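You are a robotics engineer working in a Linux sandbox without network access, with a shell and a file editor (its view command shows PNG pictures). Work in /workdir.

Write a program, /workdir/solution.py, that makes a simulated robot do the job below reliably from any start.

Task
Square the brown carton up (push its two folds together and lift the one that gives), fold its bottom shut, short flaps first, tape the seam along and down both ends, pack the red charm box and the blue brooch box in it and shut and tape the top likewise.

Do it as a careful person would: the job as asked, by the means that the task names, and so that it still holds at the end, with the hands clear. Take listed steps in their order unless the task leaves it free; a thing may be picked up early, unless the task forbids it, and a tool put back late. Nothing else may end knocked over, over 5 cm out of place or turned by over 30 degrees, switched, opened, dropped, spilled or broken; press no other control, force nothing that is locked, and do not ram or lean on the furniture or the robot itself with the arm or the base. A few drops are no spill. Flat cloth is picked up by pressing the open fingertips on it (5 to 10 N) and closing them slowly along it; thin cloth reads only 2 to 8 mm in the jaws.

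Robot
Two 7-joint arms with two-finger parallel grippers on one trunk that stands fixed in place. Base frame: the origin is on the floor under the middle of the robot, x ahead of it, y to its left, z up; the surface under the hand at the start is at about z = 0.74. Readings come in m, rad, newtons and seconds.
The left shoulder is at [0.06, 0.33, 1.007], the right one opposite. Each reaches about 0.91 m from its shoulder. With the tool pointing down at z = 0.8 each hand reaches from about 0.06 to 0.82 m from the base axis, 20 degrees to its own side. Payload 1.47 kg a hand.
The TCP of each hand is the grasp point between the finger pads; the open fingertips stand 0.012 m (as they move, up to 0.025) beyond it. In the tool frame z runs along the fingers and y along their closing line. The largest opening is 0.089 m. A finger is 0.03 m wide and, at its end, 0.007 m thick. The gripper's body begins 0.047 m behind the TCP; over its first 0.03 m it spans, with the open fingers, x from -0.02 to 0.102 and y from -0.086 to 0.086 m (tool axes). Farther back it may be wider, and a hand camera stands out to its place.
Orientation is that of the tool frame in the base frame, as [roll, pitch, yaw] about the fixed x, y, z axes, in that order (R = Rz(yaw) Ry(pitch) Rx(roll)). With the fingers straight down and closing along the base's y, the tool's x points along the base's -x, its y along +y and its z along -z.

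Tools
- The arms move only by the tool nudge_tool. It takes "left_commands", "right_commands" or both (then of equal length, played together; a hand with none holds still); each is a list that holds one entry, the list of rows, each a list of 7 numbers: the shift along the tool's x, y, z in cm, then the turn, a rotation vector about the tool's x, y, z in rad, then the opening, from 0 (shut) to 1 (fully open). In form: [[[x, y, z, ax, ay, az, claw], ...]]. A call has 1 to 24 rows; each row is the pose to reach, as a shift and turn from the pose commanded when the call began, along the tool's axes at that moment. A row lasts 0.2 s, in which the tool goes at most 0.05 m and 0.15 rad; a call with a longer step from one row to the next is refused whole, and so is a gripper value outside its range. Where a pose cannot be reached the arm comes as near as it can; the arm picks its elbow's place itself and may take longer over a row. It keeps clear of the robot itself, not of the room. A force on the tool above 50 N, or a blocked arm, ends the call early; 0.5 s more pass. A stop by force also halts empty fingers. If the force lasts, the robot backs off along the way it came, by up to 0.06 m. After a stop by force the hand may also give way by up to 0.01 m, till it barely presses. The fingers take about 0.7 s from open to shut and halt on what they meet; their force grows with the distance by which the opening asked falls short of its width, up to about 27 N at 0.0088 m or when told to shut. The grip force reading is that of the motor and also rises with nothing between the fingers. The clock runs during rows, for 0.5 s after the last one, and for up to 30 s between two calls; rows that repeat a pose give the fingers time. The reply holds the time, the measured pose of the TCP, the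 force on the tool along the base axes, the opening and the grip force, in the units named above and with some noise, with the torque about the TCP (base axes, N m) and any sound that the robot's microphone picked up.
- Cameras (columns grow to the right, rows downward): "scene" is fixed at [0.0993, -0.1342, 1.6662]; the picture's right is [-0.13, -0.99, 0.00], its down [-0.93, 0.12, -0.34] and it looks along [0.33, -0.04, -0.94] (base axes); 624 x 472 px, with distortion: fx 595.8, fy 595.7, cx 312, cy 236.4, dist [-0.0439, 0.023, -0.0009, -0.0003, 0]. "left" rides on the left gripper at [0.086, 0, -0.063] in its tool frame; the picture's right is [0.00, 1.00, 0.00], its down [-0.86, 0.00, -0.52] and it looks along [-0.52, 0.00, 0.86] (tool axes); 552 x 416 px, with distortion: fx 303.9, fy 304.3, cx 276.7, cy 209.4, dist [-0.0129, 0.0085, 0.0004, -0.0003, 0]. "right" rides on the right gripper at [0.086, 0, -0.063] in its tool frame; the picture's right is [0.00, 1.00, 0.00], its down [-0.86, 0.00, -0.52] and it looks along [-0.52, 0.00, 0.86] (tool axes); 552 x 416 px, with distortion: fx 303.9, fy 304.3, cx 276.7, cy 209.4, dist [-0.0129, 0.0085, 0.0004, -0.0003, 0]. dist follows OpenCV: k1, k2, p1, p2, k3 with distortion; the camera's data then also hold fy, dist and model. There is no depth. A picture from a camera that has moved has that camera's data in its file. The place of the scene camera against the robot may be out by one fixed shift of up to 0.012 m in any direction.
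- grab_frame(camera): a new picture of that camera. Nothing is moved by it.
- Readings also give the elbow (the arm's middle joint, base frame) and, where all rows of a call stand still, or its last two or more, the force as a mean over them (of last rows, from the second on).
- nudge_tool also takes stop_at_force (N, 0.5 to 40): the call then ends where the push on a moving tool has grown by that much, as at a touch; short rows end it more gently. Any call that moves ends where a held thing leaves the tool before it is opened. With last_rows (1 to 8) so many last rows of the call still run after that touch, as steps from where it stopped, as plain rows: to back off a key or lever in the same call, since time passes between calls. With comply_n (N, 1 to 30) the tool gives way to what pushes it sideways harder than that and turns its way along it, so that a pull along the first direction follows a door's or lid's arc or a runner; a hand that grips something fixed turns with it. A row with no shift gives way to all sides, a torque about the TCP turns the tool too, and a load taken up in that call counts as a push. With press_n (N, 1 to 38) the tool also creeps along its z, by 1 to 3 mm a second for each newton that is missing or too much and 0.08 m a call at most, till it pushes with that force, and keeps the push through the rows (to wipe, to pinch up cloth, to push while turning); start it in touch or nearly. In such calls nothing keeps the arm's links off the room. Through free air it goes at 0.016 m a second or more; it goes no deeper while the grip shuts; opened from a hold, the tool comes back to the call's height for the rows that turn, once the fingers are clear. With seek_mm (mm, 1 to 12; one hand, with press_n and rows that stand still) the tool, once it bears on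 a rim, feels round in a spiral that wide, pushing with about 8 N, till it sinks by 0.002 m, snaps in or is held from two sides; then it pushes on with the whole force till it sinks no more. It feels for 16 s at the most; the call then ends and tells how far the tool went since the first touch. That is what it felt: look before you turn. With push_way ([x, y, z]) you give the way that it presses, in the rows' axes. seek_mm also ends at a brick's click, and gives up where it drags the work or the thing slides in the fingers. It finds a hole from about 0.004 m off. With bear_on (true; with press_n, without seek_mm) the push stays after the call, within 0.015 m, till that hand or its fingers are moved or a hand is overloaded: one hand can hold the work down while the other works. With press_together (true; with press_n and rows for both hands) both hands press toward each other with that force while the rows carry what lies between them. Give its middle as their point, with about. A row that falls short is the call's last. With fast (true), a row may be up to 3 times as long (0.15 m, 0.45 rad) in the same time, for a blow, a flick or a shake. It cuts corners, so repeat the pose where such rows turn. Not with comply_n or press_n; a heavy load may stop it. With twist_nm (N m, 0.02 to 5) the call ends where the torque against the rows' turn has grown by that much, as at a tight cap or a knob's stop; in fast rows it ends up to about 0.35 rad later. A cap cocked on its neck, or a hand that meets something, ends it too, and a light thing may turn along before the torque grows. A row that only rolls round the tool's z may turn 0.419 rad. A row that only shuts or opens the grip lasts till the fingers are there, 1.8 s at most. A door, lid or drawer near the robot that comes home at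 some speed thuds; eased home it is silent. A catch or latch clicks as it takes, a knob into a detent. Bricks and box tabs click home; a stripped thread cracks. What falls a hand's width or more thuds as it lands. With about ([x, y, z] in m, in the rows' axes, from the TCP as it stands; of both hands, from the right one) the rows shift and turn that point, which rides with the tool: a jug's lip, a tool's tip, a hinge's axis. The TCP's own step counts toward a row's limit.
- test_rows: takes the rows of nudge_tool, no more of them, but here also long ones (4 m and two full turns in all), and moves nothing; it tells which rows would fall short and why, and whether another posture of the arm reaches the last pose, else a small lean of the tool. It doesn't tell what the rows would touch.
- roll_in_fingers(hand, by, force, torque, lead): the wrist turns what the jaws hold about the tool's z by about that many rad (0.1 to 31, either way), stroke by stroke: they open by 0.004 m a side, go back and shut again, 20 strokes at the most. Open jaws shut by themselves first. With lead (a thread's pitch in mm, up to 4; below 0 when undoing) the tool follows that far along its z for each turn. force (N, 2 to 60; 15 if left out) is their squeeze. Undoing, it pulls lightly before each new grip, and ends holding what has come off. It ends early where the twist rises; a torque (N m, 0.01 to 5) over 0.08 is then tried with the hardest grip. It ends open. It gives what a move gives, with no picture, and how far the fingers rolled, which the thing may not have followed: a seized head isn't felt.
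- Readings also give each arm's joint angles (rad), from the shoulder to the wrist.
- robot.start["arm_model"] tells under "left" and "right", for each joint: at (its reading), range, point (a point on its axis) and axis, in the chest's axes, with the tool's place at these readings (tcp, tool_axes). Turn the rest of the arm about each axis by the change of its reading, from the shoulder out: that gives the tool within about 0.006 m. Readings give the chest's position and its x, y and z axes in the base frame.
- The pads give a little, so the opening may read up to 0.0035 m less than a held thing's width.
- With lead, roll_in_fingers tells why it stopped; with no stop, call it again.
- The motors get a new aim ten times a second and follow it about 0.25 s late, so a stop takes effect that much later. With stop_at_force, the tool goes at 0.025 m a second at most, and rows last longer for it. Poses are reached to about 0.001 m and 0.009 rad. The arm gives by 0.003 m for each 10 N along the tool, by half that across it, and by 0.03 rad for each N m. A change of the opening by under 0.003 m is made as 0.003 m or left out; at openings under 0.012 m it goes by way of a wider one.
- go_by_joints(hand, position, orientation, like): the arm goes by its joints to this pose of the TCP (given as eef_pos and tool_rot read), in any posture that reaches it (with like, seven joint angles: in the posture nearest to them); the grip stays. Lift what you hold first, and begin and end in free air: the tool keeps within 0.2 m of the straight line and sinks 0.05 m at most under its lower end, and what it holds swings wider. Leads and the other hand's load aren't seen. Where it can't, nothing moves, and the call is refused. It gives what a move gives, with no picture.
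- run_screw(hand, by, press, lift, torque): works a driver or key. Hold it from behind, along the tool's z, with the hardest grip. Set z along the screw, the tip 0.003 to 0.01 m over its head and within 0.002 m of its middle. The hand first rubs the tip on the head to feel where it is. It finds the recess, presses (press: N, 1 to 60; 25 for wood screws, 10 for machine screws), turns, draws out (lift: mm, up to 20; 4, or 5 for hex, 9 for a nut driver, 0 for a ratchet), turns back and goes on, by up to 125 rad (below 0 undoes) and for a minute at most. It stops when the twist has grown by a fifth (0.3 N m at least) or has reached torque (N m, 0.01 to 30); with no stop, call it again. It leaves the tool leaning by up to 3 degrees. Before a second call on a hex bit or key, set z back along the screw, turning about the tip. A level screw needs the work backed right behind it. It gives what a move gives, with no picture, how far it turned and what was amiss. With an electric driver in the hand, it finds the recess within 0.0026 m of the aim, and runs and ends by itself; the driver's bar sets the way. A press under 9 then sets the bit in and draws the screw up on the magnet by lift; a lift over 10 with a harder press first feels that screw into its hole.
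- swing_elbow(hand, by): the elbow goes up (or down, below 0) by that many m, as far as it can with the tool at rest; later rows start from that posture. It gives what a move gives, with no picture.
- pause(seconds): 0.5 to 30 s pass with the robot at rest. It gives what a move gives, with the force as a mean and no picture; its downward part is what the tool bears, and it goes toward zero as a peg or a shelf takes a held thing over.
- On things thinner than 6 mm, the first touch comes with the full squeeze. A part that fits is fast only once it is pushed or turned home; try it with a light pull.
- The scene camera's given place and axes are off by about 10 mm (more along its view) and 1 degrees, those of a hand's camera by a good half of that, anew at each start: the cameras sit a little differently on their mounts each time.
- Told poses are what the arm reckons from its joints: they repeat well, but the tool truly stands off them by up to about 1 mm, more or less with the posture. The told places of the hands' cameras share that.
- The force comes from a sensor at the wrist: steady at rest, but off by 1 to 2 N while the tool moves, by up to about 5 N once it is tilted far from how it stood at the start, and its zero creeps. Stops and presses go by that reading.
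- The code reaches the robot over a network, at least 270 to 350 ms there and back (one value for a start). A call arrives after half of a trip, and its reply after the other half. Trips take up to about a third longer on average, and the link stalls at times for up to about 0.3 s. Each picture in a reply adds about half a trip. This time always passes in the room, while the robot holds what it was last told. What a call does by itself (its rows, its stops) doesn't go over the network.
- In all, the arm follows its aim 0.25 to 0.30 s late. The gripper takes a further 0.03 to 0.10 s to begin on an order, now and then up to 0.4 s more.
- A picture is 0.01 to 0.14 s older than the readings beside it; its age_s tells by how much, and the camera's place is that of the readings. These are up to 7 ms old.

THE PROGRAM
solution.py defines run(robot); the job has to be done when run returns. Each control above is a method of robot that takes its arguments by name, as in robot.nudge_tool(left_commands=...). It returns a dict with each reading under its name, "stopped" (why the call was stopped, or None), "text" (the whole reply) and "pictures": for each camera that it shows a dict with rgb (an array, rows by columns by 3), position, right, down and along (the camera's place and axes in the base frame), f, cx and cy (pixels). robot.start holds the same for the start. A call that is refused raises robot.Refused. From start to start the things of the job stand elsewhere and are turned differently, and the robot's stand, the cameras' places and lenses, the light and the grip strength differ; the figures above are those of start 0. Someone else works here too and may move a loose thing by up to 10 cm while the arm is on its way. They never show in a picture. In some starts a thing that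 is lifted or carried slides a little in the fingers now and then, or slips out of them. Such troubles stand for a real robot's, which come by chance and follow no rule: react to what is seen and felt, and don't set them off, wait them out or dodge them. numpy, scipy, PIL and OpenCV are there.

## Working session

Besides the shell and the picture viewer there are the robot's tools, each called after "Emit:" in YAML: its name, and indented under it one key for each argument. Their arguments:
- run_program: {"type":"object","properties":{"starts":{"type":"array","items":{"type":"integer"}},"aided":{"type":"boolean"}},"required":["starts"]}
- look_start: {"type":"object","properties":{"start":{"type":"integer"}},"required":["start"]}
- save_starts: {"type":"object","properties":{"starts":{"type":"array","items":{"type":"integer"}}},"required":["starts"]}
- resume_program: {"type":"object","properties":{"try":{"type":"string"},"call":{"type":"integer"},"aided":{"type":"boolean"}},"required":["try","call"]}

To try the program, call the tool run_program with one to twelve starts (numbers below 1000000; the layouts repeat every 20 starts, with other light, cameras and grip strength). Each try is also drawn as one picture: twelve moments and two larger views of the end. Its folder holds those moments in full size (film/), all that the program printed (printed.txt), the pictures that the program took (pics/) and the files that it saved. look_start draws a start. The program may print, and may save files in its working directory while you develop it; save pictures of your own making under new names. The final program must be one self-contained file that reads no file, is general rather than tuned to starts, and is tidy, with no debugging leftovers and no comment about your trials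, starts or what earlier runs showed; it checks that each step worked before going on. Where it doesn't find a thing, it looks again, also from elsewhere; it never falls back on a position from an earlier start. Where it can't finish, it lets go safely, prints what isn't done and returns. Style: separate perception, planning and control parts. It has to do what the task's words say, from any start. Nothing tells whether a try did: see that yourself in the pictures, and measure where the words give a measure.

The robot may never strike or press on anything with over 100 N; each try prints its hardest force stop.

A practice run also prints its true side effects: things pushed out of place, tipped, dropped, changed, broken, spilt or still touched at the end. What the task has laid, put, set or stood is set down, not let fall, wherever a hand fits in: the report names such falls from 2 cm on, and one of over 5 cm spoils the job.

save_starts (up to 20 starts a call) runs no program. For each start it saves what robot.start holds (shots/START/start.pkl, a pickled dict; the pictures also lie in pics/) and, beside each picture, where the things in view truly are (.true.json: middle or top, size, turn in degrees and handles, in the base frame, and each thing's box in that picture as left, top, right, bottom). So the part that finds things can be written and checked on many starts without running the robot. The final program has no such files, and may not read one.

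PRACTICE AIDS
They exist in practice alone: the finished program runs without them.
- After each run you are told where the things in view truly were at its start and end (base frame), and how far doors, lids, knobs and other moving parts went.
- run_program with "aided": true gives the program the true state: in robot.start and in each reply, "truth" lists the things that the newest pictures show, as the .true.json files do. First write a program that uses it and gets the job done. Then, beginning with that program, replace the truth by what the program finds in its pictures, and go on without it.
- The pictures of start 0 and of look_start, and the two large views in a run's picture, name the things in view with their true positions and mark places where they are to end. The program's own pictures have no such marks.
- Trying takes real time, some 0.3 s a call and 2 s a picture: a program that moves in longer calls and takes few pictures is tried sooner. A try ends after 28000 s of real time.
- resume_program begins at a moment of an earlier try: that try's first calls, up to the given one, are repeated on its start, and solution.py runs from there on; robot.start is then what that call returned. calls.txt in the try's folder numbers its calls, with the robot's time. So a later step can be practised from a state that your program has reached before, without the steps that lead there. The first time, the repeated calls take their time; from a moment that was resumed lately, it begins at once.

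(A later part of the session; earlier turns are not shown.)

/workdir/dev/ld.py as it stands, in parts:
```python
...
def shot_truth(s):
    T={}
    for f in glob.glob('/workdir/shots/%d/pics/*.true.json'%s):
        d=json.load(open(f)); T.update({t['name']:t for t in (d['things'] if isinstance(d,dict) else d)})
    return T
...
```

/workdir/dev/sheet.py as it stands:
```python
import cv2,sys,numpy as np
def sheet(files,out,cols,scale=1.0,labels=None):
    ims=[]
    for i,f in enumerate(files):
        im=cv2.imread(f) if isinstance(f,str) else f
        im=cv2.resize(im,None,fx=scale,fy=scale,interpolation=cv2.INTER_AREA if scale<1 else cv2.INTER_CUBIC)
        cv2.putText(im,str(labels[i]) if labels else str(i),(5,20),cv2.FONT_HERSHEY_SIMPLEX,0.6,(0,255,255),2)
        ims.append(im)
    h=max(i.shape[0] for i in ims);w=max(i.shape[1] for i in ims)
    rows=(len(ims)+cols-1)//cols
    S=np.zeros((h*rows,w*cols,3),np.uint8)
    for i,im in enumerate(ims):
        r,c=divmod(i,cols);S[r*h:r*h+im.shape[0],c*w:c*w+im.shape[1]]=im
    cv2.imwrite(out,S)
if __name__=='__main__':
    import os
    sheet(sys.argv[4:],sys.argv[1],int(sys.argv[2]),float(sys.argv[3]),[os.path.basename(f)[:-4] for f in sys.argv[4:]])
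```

```bash
cd /workdir; for i in 14 15 16 17 20 21 22 23 24 25; do echo "#### e$i"; cat dev/e$i.py; done
```

```text
#### e14
def run(robot):
    b=Bot(robot); b.K={h:Kin(AM[h]) for h in AM}; b.look('scene')
    c1=A(0.401,-0.151,TZ+0.1265); u1=A(0,-1,0); v1=A(1,0,0)
    F={}
    for h,n in(('left',u1),('right',-u1)):
        F[h]=(c1-n*0.105+Z*0.0464,n,frame(tl(n,12),x=-n))
    P=lambda h,a,r=0.06: flap(F[h][0],F[h][1],a,r,F[h][2])
    b.go(**{h:up(P(h,60),Z*0.04) for h in F})
    for a0,a1 in((60,120),(120,135),(135,145),(145,152),(152,100),(100,70)):
        b.play({h:[P(h,a) for a in np.linspace(a0,a1,6)[1:]] for h in F}); stat(b,a1)
    b.go(**{h:up(P(h,70),Z*0.12-F[h][1]*0.08) for h in F}); b.look('scene'); stat(b,'short')
    for h,n,s in(('left',v1,u1),('right',-v1,-u1)):
        F[h]=(c1-n*0.075+Z*0.0504-s*0.01,n,frame(tl(n+0.8*s,30),x=-n))
    P=lambda h,a,r=0.05: flap(F[h][0],F[h][1],a,r,F[h][2])
    for h in F: enter(b,h,[up(P(h,-15),Z*0.06),P(h,0),P(h,90)])
    b.go(**{h:P(h,-15) for h in F})
    for a0,a1 in((-15,30),(30,60),(60,80),(80,90),(90,95),(95,100),(100,110),(110,60),(60,20)):
        b.play({h:[P(h,a) for a in np.linspace(a0,a1,5)[1:]] for h in F}); stat(b,a1)
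        if a1==90: b.look('scene'); jn(b)
    b.go(**{h:up(P(h,20),Z*0.06-F[h][1]*0.03) for h in F}); b.look('scene'); stat(b,'long')
#### e15
def run(robot):
    b=Bot(robot); b.K={h:Kin(AM[h]) for h in AM}
    b.go(right=([0.42,-0.35,1.08],)); b.look('scene')
    g=truth(b.last)['red tape gun']; Rg=rot(Z,g['yaw']); pg=A(g['handles'][0])+Rg@A(0.235,-0.033,0)
    c=A(0.408,-0.153,0.8665); a=np.radians(-99); u=A(np.cos(a),np.sin(a),0); v=np.cross(Z,u); top=0.9204
    p,R=gun2tool(pg,Rg)
    enter(b,'right',[(p+Z*0.15,R),(p,R),(p+Z*0.3,R)])
    b.go(right=(p-R[:,2]*0.06,R,0.6)); b.go(right=(p,R)); b.go(right=(None,None,0)); b.go(step=0.01,right=(p+Z*0.04,R)); b.go(right=(p+Z*0.33,R)); wr(b,'right','lift')
    b.go(right=GP(c,u,0.2,top+0.1,-15)); jn(b)
    RL=frame(tl(u+v,45),x=Z); H=lambda z,u0=0.06: touch(A(c[0],c[1],z)+u*u0,Z,RL,0.9)
    b.go(left=up(b.cmd['left']+(0,),A(-0.03,0.25,0.05)))
    b.go(right=GP(c,u,-0.15,top+0.1,-15)); jn(b)
    b.go(right=GP(c,u,-0.14,top-0.05,-15)); jn(b); b.look('scene'); b.look('right'); print(truth(b.last).get('red tape gun'))
    enter(b,'left',[up(H(top+0.07),-v*0.05),H(top)])
    b.go(left=H(top+0.07)); b.go(step=0.01,left=H(top+0.005)); stat(b,'hold'); b.go(left=H(top-0.02),stop_at_force=8); b.look('scene'); b.look('left'); stat(b,'hold'); jn(b)
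#### e16
def run(robot):
    b=Bot(robot); b.K={h:Kin(AM[h]) for h in AM}; b.grip['right']=0.0
    c=A(0.408,-0.153,0.8665); a=np.radians(-99); u=A(np.cos(a),np.sin(a),0); v=np.cross(Z,u); top=0.9204
    RL=frame(tl(u+v,45),x=Z); H=lambda z,u0=0.06: touch(A(c[0],c[1],z)+u*u0,Z,RL,0.9)
    b.go(left=up(b.cmd['left']+(0,),A(-0.03,0.25,0.05)))
    enter(b,'right',[GP(c,u,0.1,top+0.15,0),GP(c,u,-0.15,top+0.1,-15),GP(c,u,-0.14,top-0.05,-15),GP(c,u,0.12,top-0.05,55)]); jn(b)
    b.go(right=GP(c,u,-0.15,top+0.1,-15)); jn(b)
    b.go(right=GP(c,u,-0.14,top-0.05,-15)); jn(b); b.look('scene'); b.look('right'); print(truth(b.last).get('red tape gun'))
    p,R=tool2gun(*b.pose('right')); print('expect',p+R@A(-0.1415,0.0505,0),p+R@A(-0.235,0.033,0))
    enter(b,'left',[up(H(top+0.07),-v*0.05),H(top)])
    b.go(left=H(top+0.07)); b.go(step=0.01,left=H(top-0.003)); b.look('scene'); b.look('left'); stat(b,'hold'); jn(b)
#### e17
def run(robot):
    b=Bot(robot); b.K={h:Kin(AM[h]) for h in AM}; b.grip={'left':0.,'right':0.}
    c=A(0.401,-0.151,0.8665); c1=A(0.42,-0.15,0.8665)
    def G(t,dz,g):
        u=dirv(-90-55*t); v=np.cross(Z,u); return tip(c*(1-t)+c1*t+v*0.0768+Z*(0.127-0.045+dz),frame(-Z,x=-u),g)
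    b.go(left=up(b.cmd['left']+(0,),A(0,0.1,0.02)))
    enter(b,'right',[G(0,0.08,.5),G(0,0,.5),G(1,0.03,.5)])
    b.go(right=G(0,0.07,.5)); b.go(right=G(0,0,.5)); b.go(right=G(0,0,0)); b.go(step=0.01,right=G(0,0.03,0)); stat(b,'lift')
    b.play({'right':[G(t,0.03,0) for t in np.linspace(0,1,12)]}); b.go(step=0.01,right=G(1,0,0)); b.go(right=G(1,0,.5)); b.go(right=G(1,0.08,.5)); b.look('scene'); stat(b,'put')
    c,u,v=standpose(b); c[2]=0.8665; F={}
    for h,n in(('left',v),('right',-v)):
        F[h]=(c-n*0.075+Z*0.0504,n,frame(tl(n,28),x=-n))
    P=lambda h,a,r=0.05: flap(F[h][0],F[h][1],a,r,F[h][2])
    for h in F: enter(b,h,[up(P(h,-15),Z*0.06),P(h,0),P(h,90)])
    b.go(**{h:P(h,-15) for h in F})
    for a0,a1 in((-15,60),(60,90),(90,102),(102,20)):
        b.play({h:[P(h,a) for a in np.linspace(a0,a1,7)[1:]] for h in F}); stat(b,a1)
    b.go(**{h:up(P(h,20),Z*0.08-F[h][1]*0.05) for h in F}); b.look('scene'); stat(b,'long'); print(standpose(b))
    setgrip(0,-0.19)
    g=truth(b.last).get('red tape gun',{'yaw':9,'handles':[[0.409,-0.402,0.769]]}); Rg=rot(Z,g['yaw']); pg=A(g['handles'][0])+Rg@A(0.235,-0.033,0)
    p,R=gun2tool(pg,Rg); top=0.9204
    path=[(p+Z*0.15,R),(p,R),(p+Z*0.3,R)]
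    enter(b,'right',path)
    b.go(right=(p+Z*0.06,R,0.5)); b.go(right=(p,R)); b.look('right'); b.go(right=(None,None,0)); b.go(step=0.01,right=(p+Z*0.04,R)); b.look('right'); b.go(right=(p+Z*0.33,R)); wr(b,'right','lift')
    b.go(right=GP(c,u,0.0,top+0.12,0)); jn(b); b.look('scene'); b.look('right'); print(truth(b.last).get('red tape gun'))
    p,R=tool2gun(*b.pose('right')); print('expect',p+R@A(-0.1415,0.0505,0),p+R@A(-0.235,0.033,0))
#### e20
def run(robot):
    b=Bot(robot); b.K={h:Kin(AM[h]) for h in AM}; b.grip={'left':0.,'right':0.}
    c=A(0.4237,-0.1515,0.8665); u=dirv(-147); v=np.cross(Z,u)
    setgrip(45,-0.205); top=0.9204
    b.go(right=up(b.cmd['right']+(0,),A(-0.05,0,0.1)))
    hops(b,'right',GP(c,u,-0.02,top+0.07,5),3); jn(b); b.look('scene'); b.look('right'); print(truth(b.last).get('red tape gun'))
    p,R=tool2gun(*b.pose('right')); print('expect',p+R@A(-0.1415,0.0505,0),p+R@A(-0.235,0.033,0))
    b.go(right=GP(c,u,-0.13,top+0.065,5)); b.go(right=GP(c,u,-0.135,top-0.05,5)); jn(b)
    RL=frame(-Z,x=u); H=lambda z,g,u0=0.065: tip(A(c[0],c[1],z)+u*u0,RL,g)
    enter(b,'left',[up(H(top+0.08,1),-v*0.05),H(top,1)])
    b.go(left=H(top+0.07,0.85)); b.play({'left':[H(top+z,g) for z,g in((0.04,0.85),(0.03,0.75),(0.02,0.62),(0.01,0.55),(0.003,0.52),(-0.003,0.52))]}); b.look('scene'); b.look('left'); stat(b,'hold'); jn(b)
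#### e21
def run(robot):
    b=Bot(robot); b.K={h:Kin(AM[h]) for h in AM}; b.grip={'left':0.52,'right':0.}
    c=A(0.424,-0.151,0.8665); u=dirv(-147); v=np.cross(Z,u)
    setgrip(45,-0.205); top=0.9204
    RL=frame(-Z,x=u); H=lambda z,g,u0=0.065: tip(A(c[0],c[1],z)+u*u0,RL,g)
    b.go(left=H(top-0.006,0.52)); stat(b,'hold')
    F0=A(b.last['right_wrist_force'])
    def rep(tag):
        p,R=tool2gun(*b.pose('right')); F=A(b.last['right_wrist_force'])-F0
        print(tag,'u %.1f z %.1f'%((p-c)@u*1000,(p[2]-top)*1000),'F u%.1f v%.1f z%.1f'%(F@u,F@v,F[2]),'op',b.last['right_opening'],'FL',b.last['left_wrist_force'],ang(b.last)[:30],snd(b))
    rep('0')
    b.go(right=GP(c,u,-0.10,top-0.05,5),stop_at_force=3); rep('touch'); print(b.last['text'][:200])
    a=(tool2gun(*b.cmd['right'])[0]-c)@u+0.008
    b.go(right=GP(c,u,a,top-0.05,5)); rep('press')
    for z in(-0.035,-0.02,-0.005):
        b.go(step=0.008,right=GP(c,u,a,top+z,5)); rep('up')
    b.look('scene')
    for aa,z in((a,0.004),(a+0.006,0.007),(-0.095,0.007),(-0.07,0.007),(-0.04,0.007)):
        b.go(step=0.008,right=GP(c,u,aa,top+z,5)); rep('top')
    b.look('scene'); b.look('left'); b.look('right')
    b.go(left=H(top+0.08,0.52)); rep('leftoff'); b.go(left=up(H(top+0.1,0.52),A(-0.05,0.25,0))); b.look('scene'); rep('away')
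#### e22
def run(robot):
    b=Bot(robot); b.K={h:Kin(AM[h]) for h in AM}; b.grip={'left':0.52,'right':0.}
    setgrip(45,-0.205); top=0.9204
    b.cmd['right']=GP(A(0.424,-0.151,0.8665),dirv(-147),-0.04,top+0.007,5)[:2]
    c=A(0.415,-0.159,0.8665); u=dirv(-148); v=np.cross(Z,u)
    F0=A(-0.2,-0.8,-2.9)
    def rep(tag):
        p,R=tool2gun(*b.pose('right')); F=A(b.last['right_wrist_force'])-F0
        print(tag,'u %.1f z %.1f'%((p-c)@u*1000,(p[2]-top)*1000),'F u%.1f v%.1f z%.1f'%(F@u,F@v,F[2]),'op',b.last['right_opening'],'FL',b.last['left_wrist_force'],ang(b.last)[:14],cart(b.last)[0],snd(b))
    for a,l in((0.0,15),(0.04,30),(0.085,45)):
        b.go(step=0.008,right=GP(c,u,a,top+0.007,l)); rep('top')
    b.look('scene')
    RL=frame(tl(v+0.001*u,0.01),x=-u); H=lambda z,g,u0=-0.07: tip(A(c[0],c[1],z)+u*u0,RL,g)
    enter(b,'left',[up(H(top+0.08,1),-u*0.04),H(top,1)]); b.look('left')
    b.go(left=H(top+0.02,1)); b.go(step=0.005,left=H(top-0.005,1)); rep('hold')
    for a,z in((0.105,0.007),(0.112,0.005),(0.116,-0.002),(0.115,-0.015),(0.115,-0.035),(0.115,-0.055)):
        b.go(step=0.006,right=GP(c,u,a,top+z,45)); rep('down')
    b.look('scene'); jn(b)
    for l in(38,30,22,14,6):
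        b.go(step=0.006,right=GP(c,u,0.115+max(0,0.025*np.cos(np.radians(l))-0.011*np.sin(np.radians(l))-0.012),top-0.055,l)); rep('tilt%d'%l)
    for a in(0.135,0.15,0.18):
        b.go(step=0.005,right=GP(c,u,a,top-0.055,6)); rep('away')
    b.look('scene'); jn(b)
#### e23
def run(robot):
    b=Bot(robot); b.K={h:Kin(AM[h]) for h in AM}; b.grip={'left':1.0,'right':0.}
    setgrip(45,-0.205); top=0.9204
    c=A(0.4155,-0.159,0.8665); u=dirv(-148); v=np.cross(Z,u)
    F0=A(-0.2,-0.8,-2.9)
    def rep(tag):
        p,R=tool2gun(*b.pose('right')); F=A(b.last['right_wrist_force'])-F0; M=A(b.last['right_moment'])
        print(tag,'u %.1f z %.1f'%((p-c)@u*1000,(p[2]-top)*1000),'F u%.1f v%.1f z%.1f'%(F@u,F@v,F[2]),'Mv %.2f'%(M@v),'op',b.last['right_opening'],'FL',b.last['left_wrist_force'],cart(b.last)[0],snd(b))
    b.go(left=up(b.cmd['left']+(1.0,),-Z*0.004))
    joints(b,'right',*GP(c,u,0.10,top+0.011,45)[:2],b.last['right_joint angles']); rep('sync')
    for a,z in((0.112,0.008),(0.121,0.002),(0.124,-0.006),(0.124,-0.014),(0.121,-0.014),(0.118,-0.014),(0.116,-0.014),(0.116,-0.018),(0.116,-0.022),(0.116,-0.026),(0.116,-0.03),(0.116,-0.035),(0.116,-0.04),(0.116,-0.05)):
        b.go(step=0.006,right=GP(c,u,a,top+z,45)); rep('%d,%d'%(a*1000,z*1000))
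        if np.linalg.norm(A(b.last['right_wrist_force'])-F0)>12: break
    b.look('scene')
    p,R=tool2gun(*b.pose('right')); print(truth(b.last).get('red tape gun'),'expect',p+R@A(-0.1415,0.0505,0),p+R@A(-0.235,0.033,0))
#### e24
def run(robot):
    b=Bot(robot); b.K={h:Kin(AM[h]) for h in AM}; b.grip={'left':1.0,'right':0.}
    setgrip(45,-0.205); top=0.9204
    c=A(0.4155,-0.159,0.8665); u=dirv(-148); v=np.cross(Z,u)
    F0=A(-0.2,-0.8,-2.9)
    def rep(tag):
        p,R=tool2gun(*b.pose('right')); F=A(b.last['right_wrist_force'])-F0; M=A(b.last['right_moment'])
        print(tag,'u %.1f z %.1f'%((p-c)@u*1000,(p[2]-top)*1000),'F u%.1f v%.1f z%.1f'%(F@u,F@v,F[2]),'Mv %.2f'%(M@v),'op',b.last['right_opening'],'FL',b.last['left_wrist_force'],cart(b.last)[0],snd(b))
    b.go(left=up(b.cmd['left']+(1.0,),-Z*0.004))
    joints(b,'right',*GP(c,u,0.116,top-0.05,45)[:2],b.last['right_joint angles']); rep('sync')
    for lam in (40,35,30,25,20,15):
        l=np.radians(lam); du=max(0,25*np.cos(l)-11*np.sin(l)-12)/1000
        b.go(step=0.006,right=GP(c,u,0.116+du,top-0.05,lam)); rep('lam %d'%lam)
        if np.linalg.norm(A(b.last['right_wrist_force'])-F0)>12: break
    b.look('right')
    for a,z in ((0.135,-0.05),(0.15,-0.04),(0.16,-0.02),(0.17,0.0),(0.18,0.03),(0.18,0.06),(0.18,0.10),(0.18,0.14)):
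        b.go(step=0.01,right=GP(c,u,a,top+z,15)); rep('away %d %d'%(a*1000,z*1000))
    b.look('scene'); b.look('right')
    b.go(left=up(b.cmd['left']+(1.0,),Z*0.15)); b.look('scene'); b.look('left'); showall(b); jn(b)
    print(b.last['text'])
#### e25
def jhop(b,h,q1,step=0.5):
    q0=A(b.last[h+'_joint angles']); n=int(np.ceil(np.abs(q1-q0).max()/step))
    for t in np.arange(1,n+1)/n:
        q=q0+(q1-q0)*t; p,R,_,_=b.K[h].fk(q); t0=b.last['clock']
        try: joints(b,h,p[0],R[0],q); print(t,p[0],'dq',np.abs(A(b.last[h+'_joint angles'])-q).max().round(3),'dt %.1f'%(b.last['clock']-t0),b.err(h))
        except b.r.Refused as e: print(t,p[0],e)
def run(robot):
    b=Bot(robot); b.K={h:Kin(robot.start['arm_model'][h]) for h in AM}
    P=A(0.42,0.16,1.12)
    for yaw,g in ((0,0.62),(90,0.62),(90,1.0),(90,0.0),(135,0.62)):
        R=rot(Z,yaw)@frame([0,0,-1],x=[1,0,0])
        if yaw==0:
            enter(b,'left',[(P,R)])
            p,Rr=b.aim('right',P+A(0,-0.27,0.09),P+A(0,0,0.09),Z); Q,e,m,c=b.K['right'].track([(p,Rr)]); print(Q,e); jhop(b,'right',Q[0],1.0)
        b.go(left=(P,R,g)); b.go(left=(P,R,g)); b.go(left=(P,R,g))
        pic=b.look('right'); pickle.dump((pic,b.pose('left'),b.last['left_opening'],b.last['left_joint angles']),open('g_%d_%d.pkl'%(yaw,g*100),'wb'))
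```

```bash
cd /workdir; cat dev/pk.py; cat dev/e13.py; python3 - <<'E'
exec(open('/workdir/dev/ld.py').read())
for s in range(20):
    T=shot_truth(s); o='%2d '%s
    for n in ('brown carton','red charm box','blue brooch box','red tape gun','carton leaflet'):
        t=T.get(n); o+=' | '+('%.2f %5.2f %4.0f'%(*t['centre'][:2],t['yaw']) if t else '   --           ')
    print(o)
E
```

```text
import numpy as np,sys
from scipy.spatial.transform import Rotation as Rot
from scipy.optimize import differential_evolution
def seg(a,b,n=6): return [np.array(a)*(1-t)+np.array(b)*t for t in np.linspace(0,1,n)]
def hand(w):
    P=[];F=[]
    k=np.interp(w,[0,55,89],[50,75,86])
    for sy in(-1,1):
        for sx in(-1,1):
            F+=seg((16*sx,sy*(w/2+7),20),(16*sx,sy*(w/2+7),8),3)+seg((16*sx,sy*(w/2+13),8),(16*sx,sy*(w/2+13),-25),4)
            P+=seg((10*sx,sy*(w/2+13),-25),(8*sx,sy*k,-58))
            P+=seg((25*sx,sy*48,-48),(30*sx,sy*38,-155))+seg((36*sx,sy*15,-130),(36*sx,sy*15,-195),4)
        P+=seg((-58,20*sy,-87),(-58,20*sy,-127),8)
        for a in((72,-80),(96,-66),(108,-86),(85,-100)): P.append((a[0],15*sy,a[1]))
    return np.array(P,float),np.array(F,float)
B={'r':(120,52,30),'b':(85,55,34)}
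H={n:hand(B[n][1]+5) for n in B}
def place(n,x):
    phi,u,v,th,ro,s=x; L,W,Hh=B[n]
    Rb=Rot.from_euler('xz',[ro,phi],degrees=True).as_matrix()
    R=Rb@Rot.from_euler('y',th,degrees=True).as_matrix()@np.diag([1,-1,-1])
    C=np.array([[a*L/2,b*W/2,c*Hh/2] for a in(-1,1) for b in(-1,1) for c in(-1,1)])@Rb.T
    c=np.array([u,v,-C[:,2].min()]); tcp=c+Rb@np.array([s,0,Hh/2-DEP])-R[:,2]*20
    P,F=H[n]; P=P@R.T+tcp; F=F@R.T+tcp; Q=np.r_[P,F,C+c]
    sp=np.maximum(0,Q[:,2]-94)*np.tan(np.radians(SP))
    m=np.maximum(np.minimum(105-np.abs(Q[:,0]),75+sp-np.abs(Q[:,1])),Q[:,2]-170)
    mm=min(m[:-8].min(),m[-8:].min()+1)
    return mm,C+c,F,c,Rb
def sep(A,B,axes):
    return max(max((A@a).min()-(B@a).max(),(B@a).min()-(A@a).max()) for a in axes)
def f(x,o):
    m1,C1,F1,c1,R1=place(o[0],x[:6]); m2,C2,F2,c2,R2=place(o[1],x[6:])
    ax=[np.array([np.cos(a),np.sin(a),0]) for a in np.radians([x[0],x[0]+90,x[6],x[6]+90])]
    F2=F2[F2[:,2]<B[o[0]][2]+3]
    d=np.abs((F2-c1)@np.array(ax[:2]).T)-np.array(B[o[0]][:2])/2
    return -min(m1,m2,sep(C1,C2,ax)+1,d.max(1).min()+2 if len(d) else 99)+0.002*np.abs(x[[3,4,9,10]]).sum()
DEP=14
for SP,RO in((0,0.1),(0,12),(35,12)):
  for o in('br','rb'):
    bd=[]
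    for n in o: bd+=[(-90,270) if bd else (0,90),(-80,80),(-45,45),(-25,25),(-RO,RO),(-B[n][0]/2+18,B[n][0]/2-18)]
    r=differential_evolution(f,bd,args=(o,),seed=1,maxiter=220,popsize=8,tol=1e-4,polish=False)
    print(SP,RO,o,'%.1f'%-r.fun,r.x.round(0),flush=True)
def run(robot):
    b=Bot(robot); b.K={h:Kin(AM[h]) for h in AM}; b.look('scene')
    C,u,v=cf(b); c=C+Z*0.0783+u*0.0075
    c1=A(0.40,-0.15,TZ+0.127); u1=A(0,-1,0); v1=A(1,0,0)
    quarter(b,c,u,c1,u1); showall(b)
    F={}
    for h,n in(('left',u1),('right',-u1)):
        F[h]=(c1-n*0.105+Z*0.0464,n,frame(tl(n,22),x=-n))
    P=lambda h,a,r=0.055: flap(F[h][0],F[h][1],a,r,F[h][2])
    for h in F: enter(b,h,[up(P(h,-15),Z*0.06),P(h,0),P(h,90),P(h,135)])
    b.go(**{h:P(h,-15) for h in F})
    for a0,a1 in((-15,30),(30,60),(60,90),(90,120),(120,135),(135,100),(100,70)):
        b.play({h:[P(h,a) for a in np.linspace(a0,a1,6)[1:]] for h in F}); stat(b,a1)
    b.go(**{h:up(P(h,70),Z*0.12-F[h][1]*0.08) for h in F}); b.look('scene'); stat(b,'short'); showall(b)
 0  | 0.41 -0.21 -109 | 0.51  0.01  173 | 0.34 -0.00    3 | 0.39 -0.55    1 | 0.67 -0.22  -88
 1  | 0.57 -0.11  -91 | 0.64  0.12  106 | 0.49  0.10  -98 | 0.66 -0.50   12 |    --           
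 2  | 0.36 -0.12  -71 | 0.61  0.04   85 | 0.48  0.07 -131 | 0.39 -0.50   -1 | 0.71 -0.24  -94
 3  | 0.55 -0.13  -96 | 0.62  0.00  -94 | 0.61  0.13   67 | 0.54 -0.49   -1 |    --           
 4  | 0.49 -0.07   13 | 0.66  0.21  -99 | 0.51  0.16 -141 | 0.59 -0.35    9 | 0.86 -0.05  -84
 5  | 0.52  0.03  -59 | 0.63  0.24   77 | 0.43  0.20 -111 | 0.56 -0.37    6 |    --           
 6  | 0.49 -0.02  -98 | 0.60  0.22    6 | 0.35  0.18 -128 | 0.50 -0.37    9 | 0.78 -0.07  -86
 7  | 0.53 -0.11  -94 | 0.53  0.14   62 | 0.40  0.09   12 |    --            |    --           
 8  | 0.47 -0.01 -120 | 0.63  0.19 -105 | 0.43  0.22  -57 | 0.45 -0.38    4 | 0.75 -0.14  -90
 9  | 0.44 -0.10 -100 | 0.48  0.11 -163 | 0.37  0.11   60 | 0.50 -0.47   12 | 0.76 -0.15  -83
10  | 0.57 -0.15  -86 | 0.61  0.10 -118 | 0.48  0.11   -8 | 0.56 -0.47    6 | 0.82 -0.10  -91
11  | 0.49  0.01  -84 | 0.57  0.20 -132 | 0.42  0.25  -45 | 0.57 -0.35   11 | 0.84 -0.03  -84
12  | 0.52 -0.13 -114 | 0.55  0.11   18 | 0.37  0.04    8 | 0.45 -0.47   -1 | 0.76 -0.23  -97
13  | 0.46 -0.12  -80 | 0.56  0.12  121 | 0.36  0.10  169 | 0.47 -0.46    3 | 0.75 -0.10  -88
14  | 0.51 -0.01 -107 | 0.60  0.22 -121 | 0.45  0.22   80 | 0.53 -0.35    7 | 0.81 -0.02  -90
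15  | 0.45 -0.18  -95 | 0.65  0.04 -127 | 0.41  0.05    0 | 0.46 -0.55    4 | 0.76 -0.27  -91
16  | 0.48 -0.13  -79 | 0.57  0.12 -103 | 0.41  0.07 -149 | 0.53 -0.45    5 |    --           
17  | 0.42 -0.04  -88 | 0.58  0.20  -24 | 0.42  0.14  123 | 0.50 -0.40    0 | 0.80 -0.07  -93
18  | 0.56 -0.09  -97 | 0.70  0.07   66 | 0.56  0.10  -14 | 0.55 -0.46   -2 |    --           
19  | 0.44 -0.21  -83 | 0.50  0.00   86 | 0.38  0.03   56 | 0.45 -0.53   -1 | 0.77 -0.27  -98
```

```bash
cd /workdir; ls shots/0/pics; python3 dev/sheet.py view/all.png 5 0.55 $(for s in $(seq 0 19); do ls shots/$s/pics/*scene.png | head -1; done); cat shots/0/pics/*scene.true.json | head -c 3500
```

```text
000_left.json
000_left.png
000_left.true.json
000_right.json
000_right.png
000_right.true.json
000_scene.json
000_scene.png
000_scene.true.json
{"time_s": 0.0, "things": [{"name": "brown carton", "centre": [0.413, -0.212, 0.742], "size": [0.21, 0.101, 0.004], "yaw": -109.0, "tilt": 0, "foot_top_z": [0.74, 0.743]}, {"name": "red charm box", "centre": [0.511, 0.015, 0.755], "size": [0.052, 0.12, 0.03], "yaw": 173.0, "tilt": 0, "foot_top_z": [0.74, 0.77], "box": [158, 188, 235, 223]}, {"name": "brown carton inside", "top": [0.371, -0.198, 0.818], "size": [0.198, 0.138], "yaw": -109.0}, {"name": "blue brooch box", "centre": [0.338, -0.003, 0.757], "size": [0.055, 0.085, 0.034], "yaw": 3.0, "tilt": 0, "foot_top_z": [0.74, 0.774], "box": [185, 282, 246, 330]}, {"name": "red tape gun", "centre": [0.385, -0.55, 0.769], "size": [0.307, 0.125, 0.058], "yaw": 1.0, "tilt": 0, "foot_top_z": [0.74, 0.798], "handles": [[0.292, -0.57, 0.769]], "box": [505, 135, 598, 326]}, {"name": "brown carton right top flap", "centre": [0.435, -0.41, 0.744], "handles": [[0.463, -0.42, 0.744]], "moves": "turns", "axis": [-0.32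, -0.95, 0.03], "pivot": [0.399, -0.398, 0.744], "now": -0.0, "shut_open": [90.0, 0.0]}, {"name": "brown carton back top flap", "centre": [0.449, -0.383, 0.751], "handles": [[0.477, -0.392, 0.751]], "moves": "turns", "axis": [0.32, 0.95, 0.0], "pivot": [0.413, -0.371, 0.751], "now": 0.0, "shut_open": [90.0, 0.0], "box": [377, 180, 506, 245]}, {"name": "brown carton back wall", "centre": [0.365, -0.354, 0.751], "moves": "turns", "axis": [-0.95, 0.32, 0.0], "pivot": [0.331, -0.454, 0.749], "now": 178.0, "shut_open": [90.0, 0.0], "box": [364, 221, 505, 307]}, {"name": "brown carton back bottom flap", "centre": [0.281, -0.326, 0.751], "handles": [[0.241, -0.348, 0.751]], "moves": "turns", "axis": [-0.32, -0.95, 0.0], "pivot": [0.317, -0.338, 0.751], "now": 0.0, "shut_open": [90.0, 0.0], "box": [358, 281, 496, 354]}, {"name": "brown carton front top flap", "centre": [0.497, -0.241, 0.742], "handles": [[0.525, -0.251, 0.742]], "moves": "turns", "axis": [-0.32, -0.95, 0.0], "pivot": [0.461, -0.229, 0.742], "now": 0.0, "shut_open": [90.0, 0.0], "box": [297, 167, 384, 223]}, {"name": "brown carton left bottom flap", "centre": [0.342, -0.156, 0.748], "handles": [[0.306, -0.17, 0.749]], "moves": "turns", "axis": [-0.32, -0.95, 0.03], "pivot": [0.378, -0.169, 0.748], "now": 0.0, "shut_open": [90.0, 0.0], "box": [264, 262, 363, 325]}, {"name": "brown carton left top flap", "centre": [0.503, -0.211, 0.748], "handles": [[0.531, -0.221, 0.748]], "moves": "turns", "axis": [0.32, 0.95, -0.03], "pivot": [0.467, -0.199, 0.748], "now": 0.0, "shut_open": [90.0, 0.0], "box": [287, 168, 380, 223]}, {"name": "carton leaflet", "centre": [0.668, -0.22, 0.873], "size": [0.42, 0.193, 0.265], "yaw": -88.0, "tilt": 0, "foot_top_z": [0.74, 1.005], "box": [172, -3, 467, 177]}, {"name": "brown carton left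 wall", "centre": [0.423, -0.184, 0.748], "moves": "turns", "axis": [-0.95, 0.32, 0.0], "pivot": [0.398, -0.255, 0.749], "now": 2.0, "shut_open": [90.0, 0.0], "box": [272, 208, 375, 279]}, {"name": "brown carton front bottom flap", "centre": [0.329, -0.184, 0.742], "handles": [[0.312, -0.142, 0.742]], "moves": "turns", "axis": [0.32, 0.95, 0.0], "pivot": [0.365, -0.196, 0.742], "now": 0.0, "shut_open": [90.0, 0.0], "box": [263, 282, 393, 336]}]}
```

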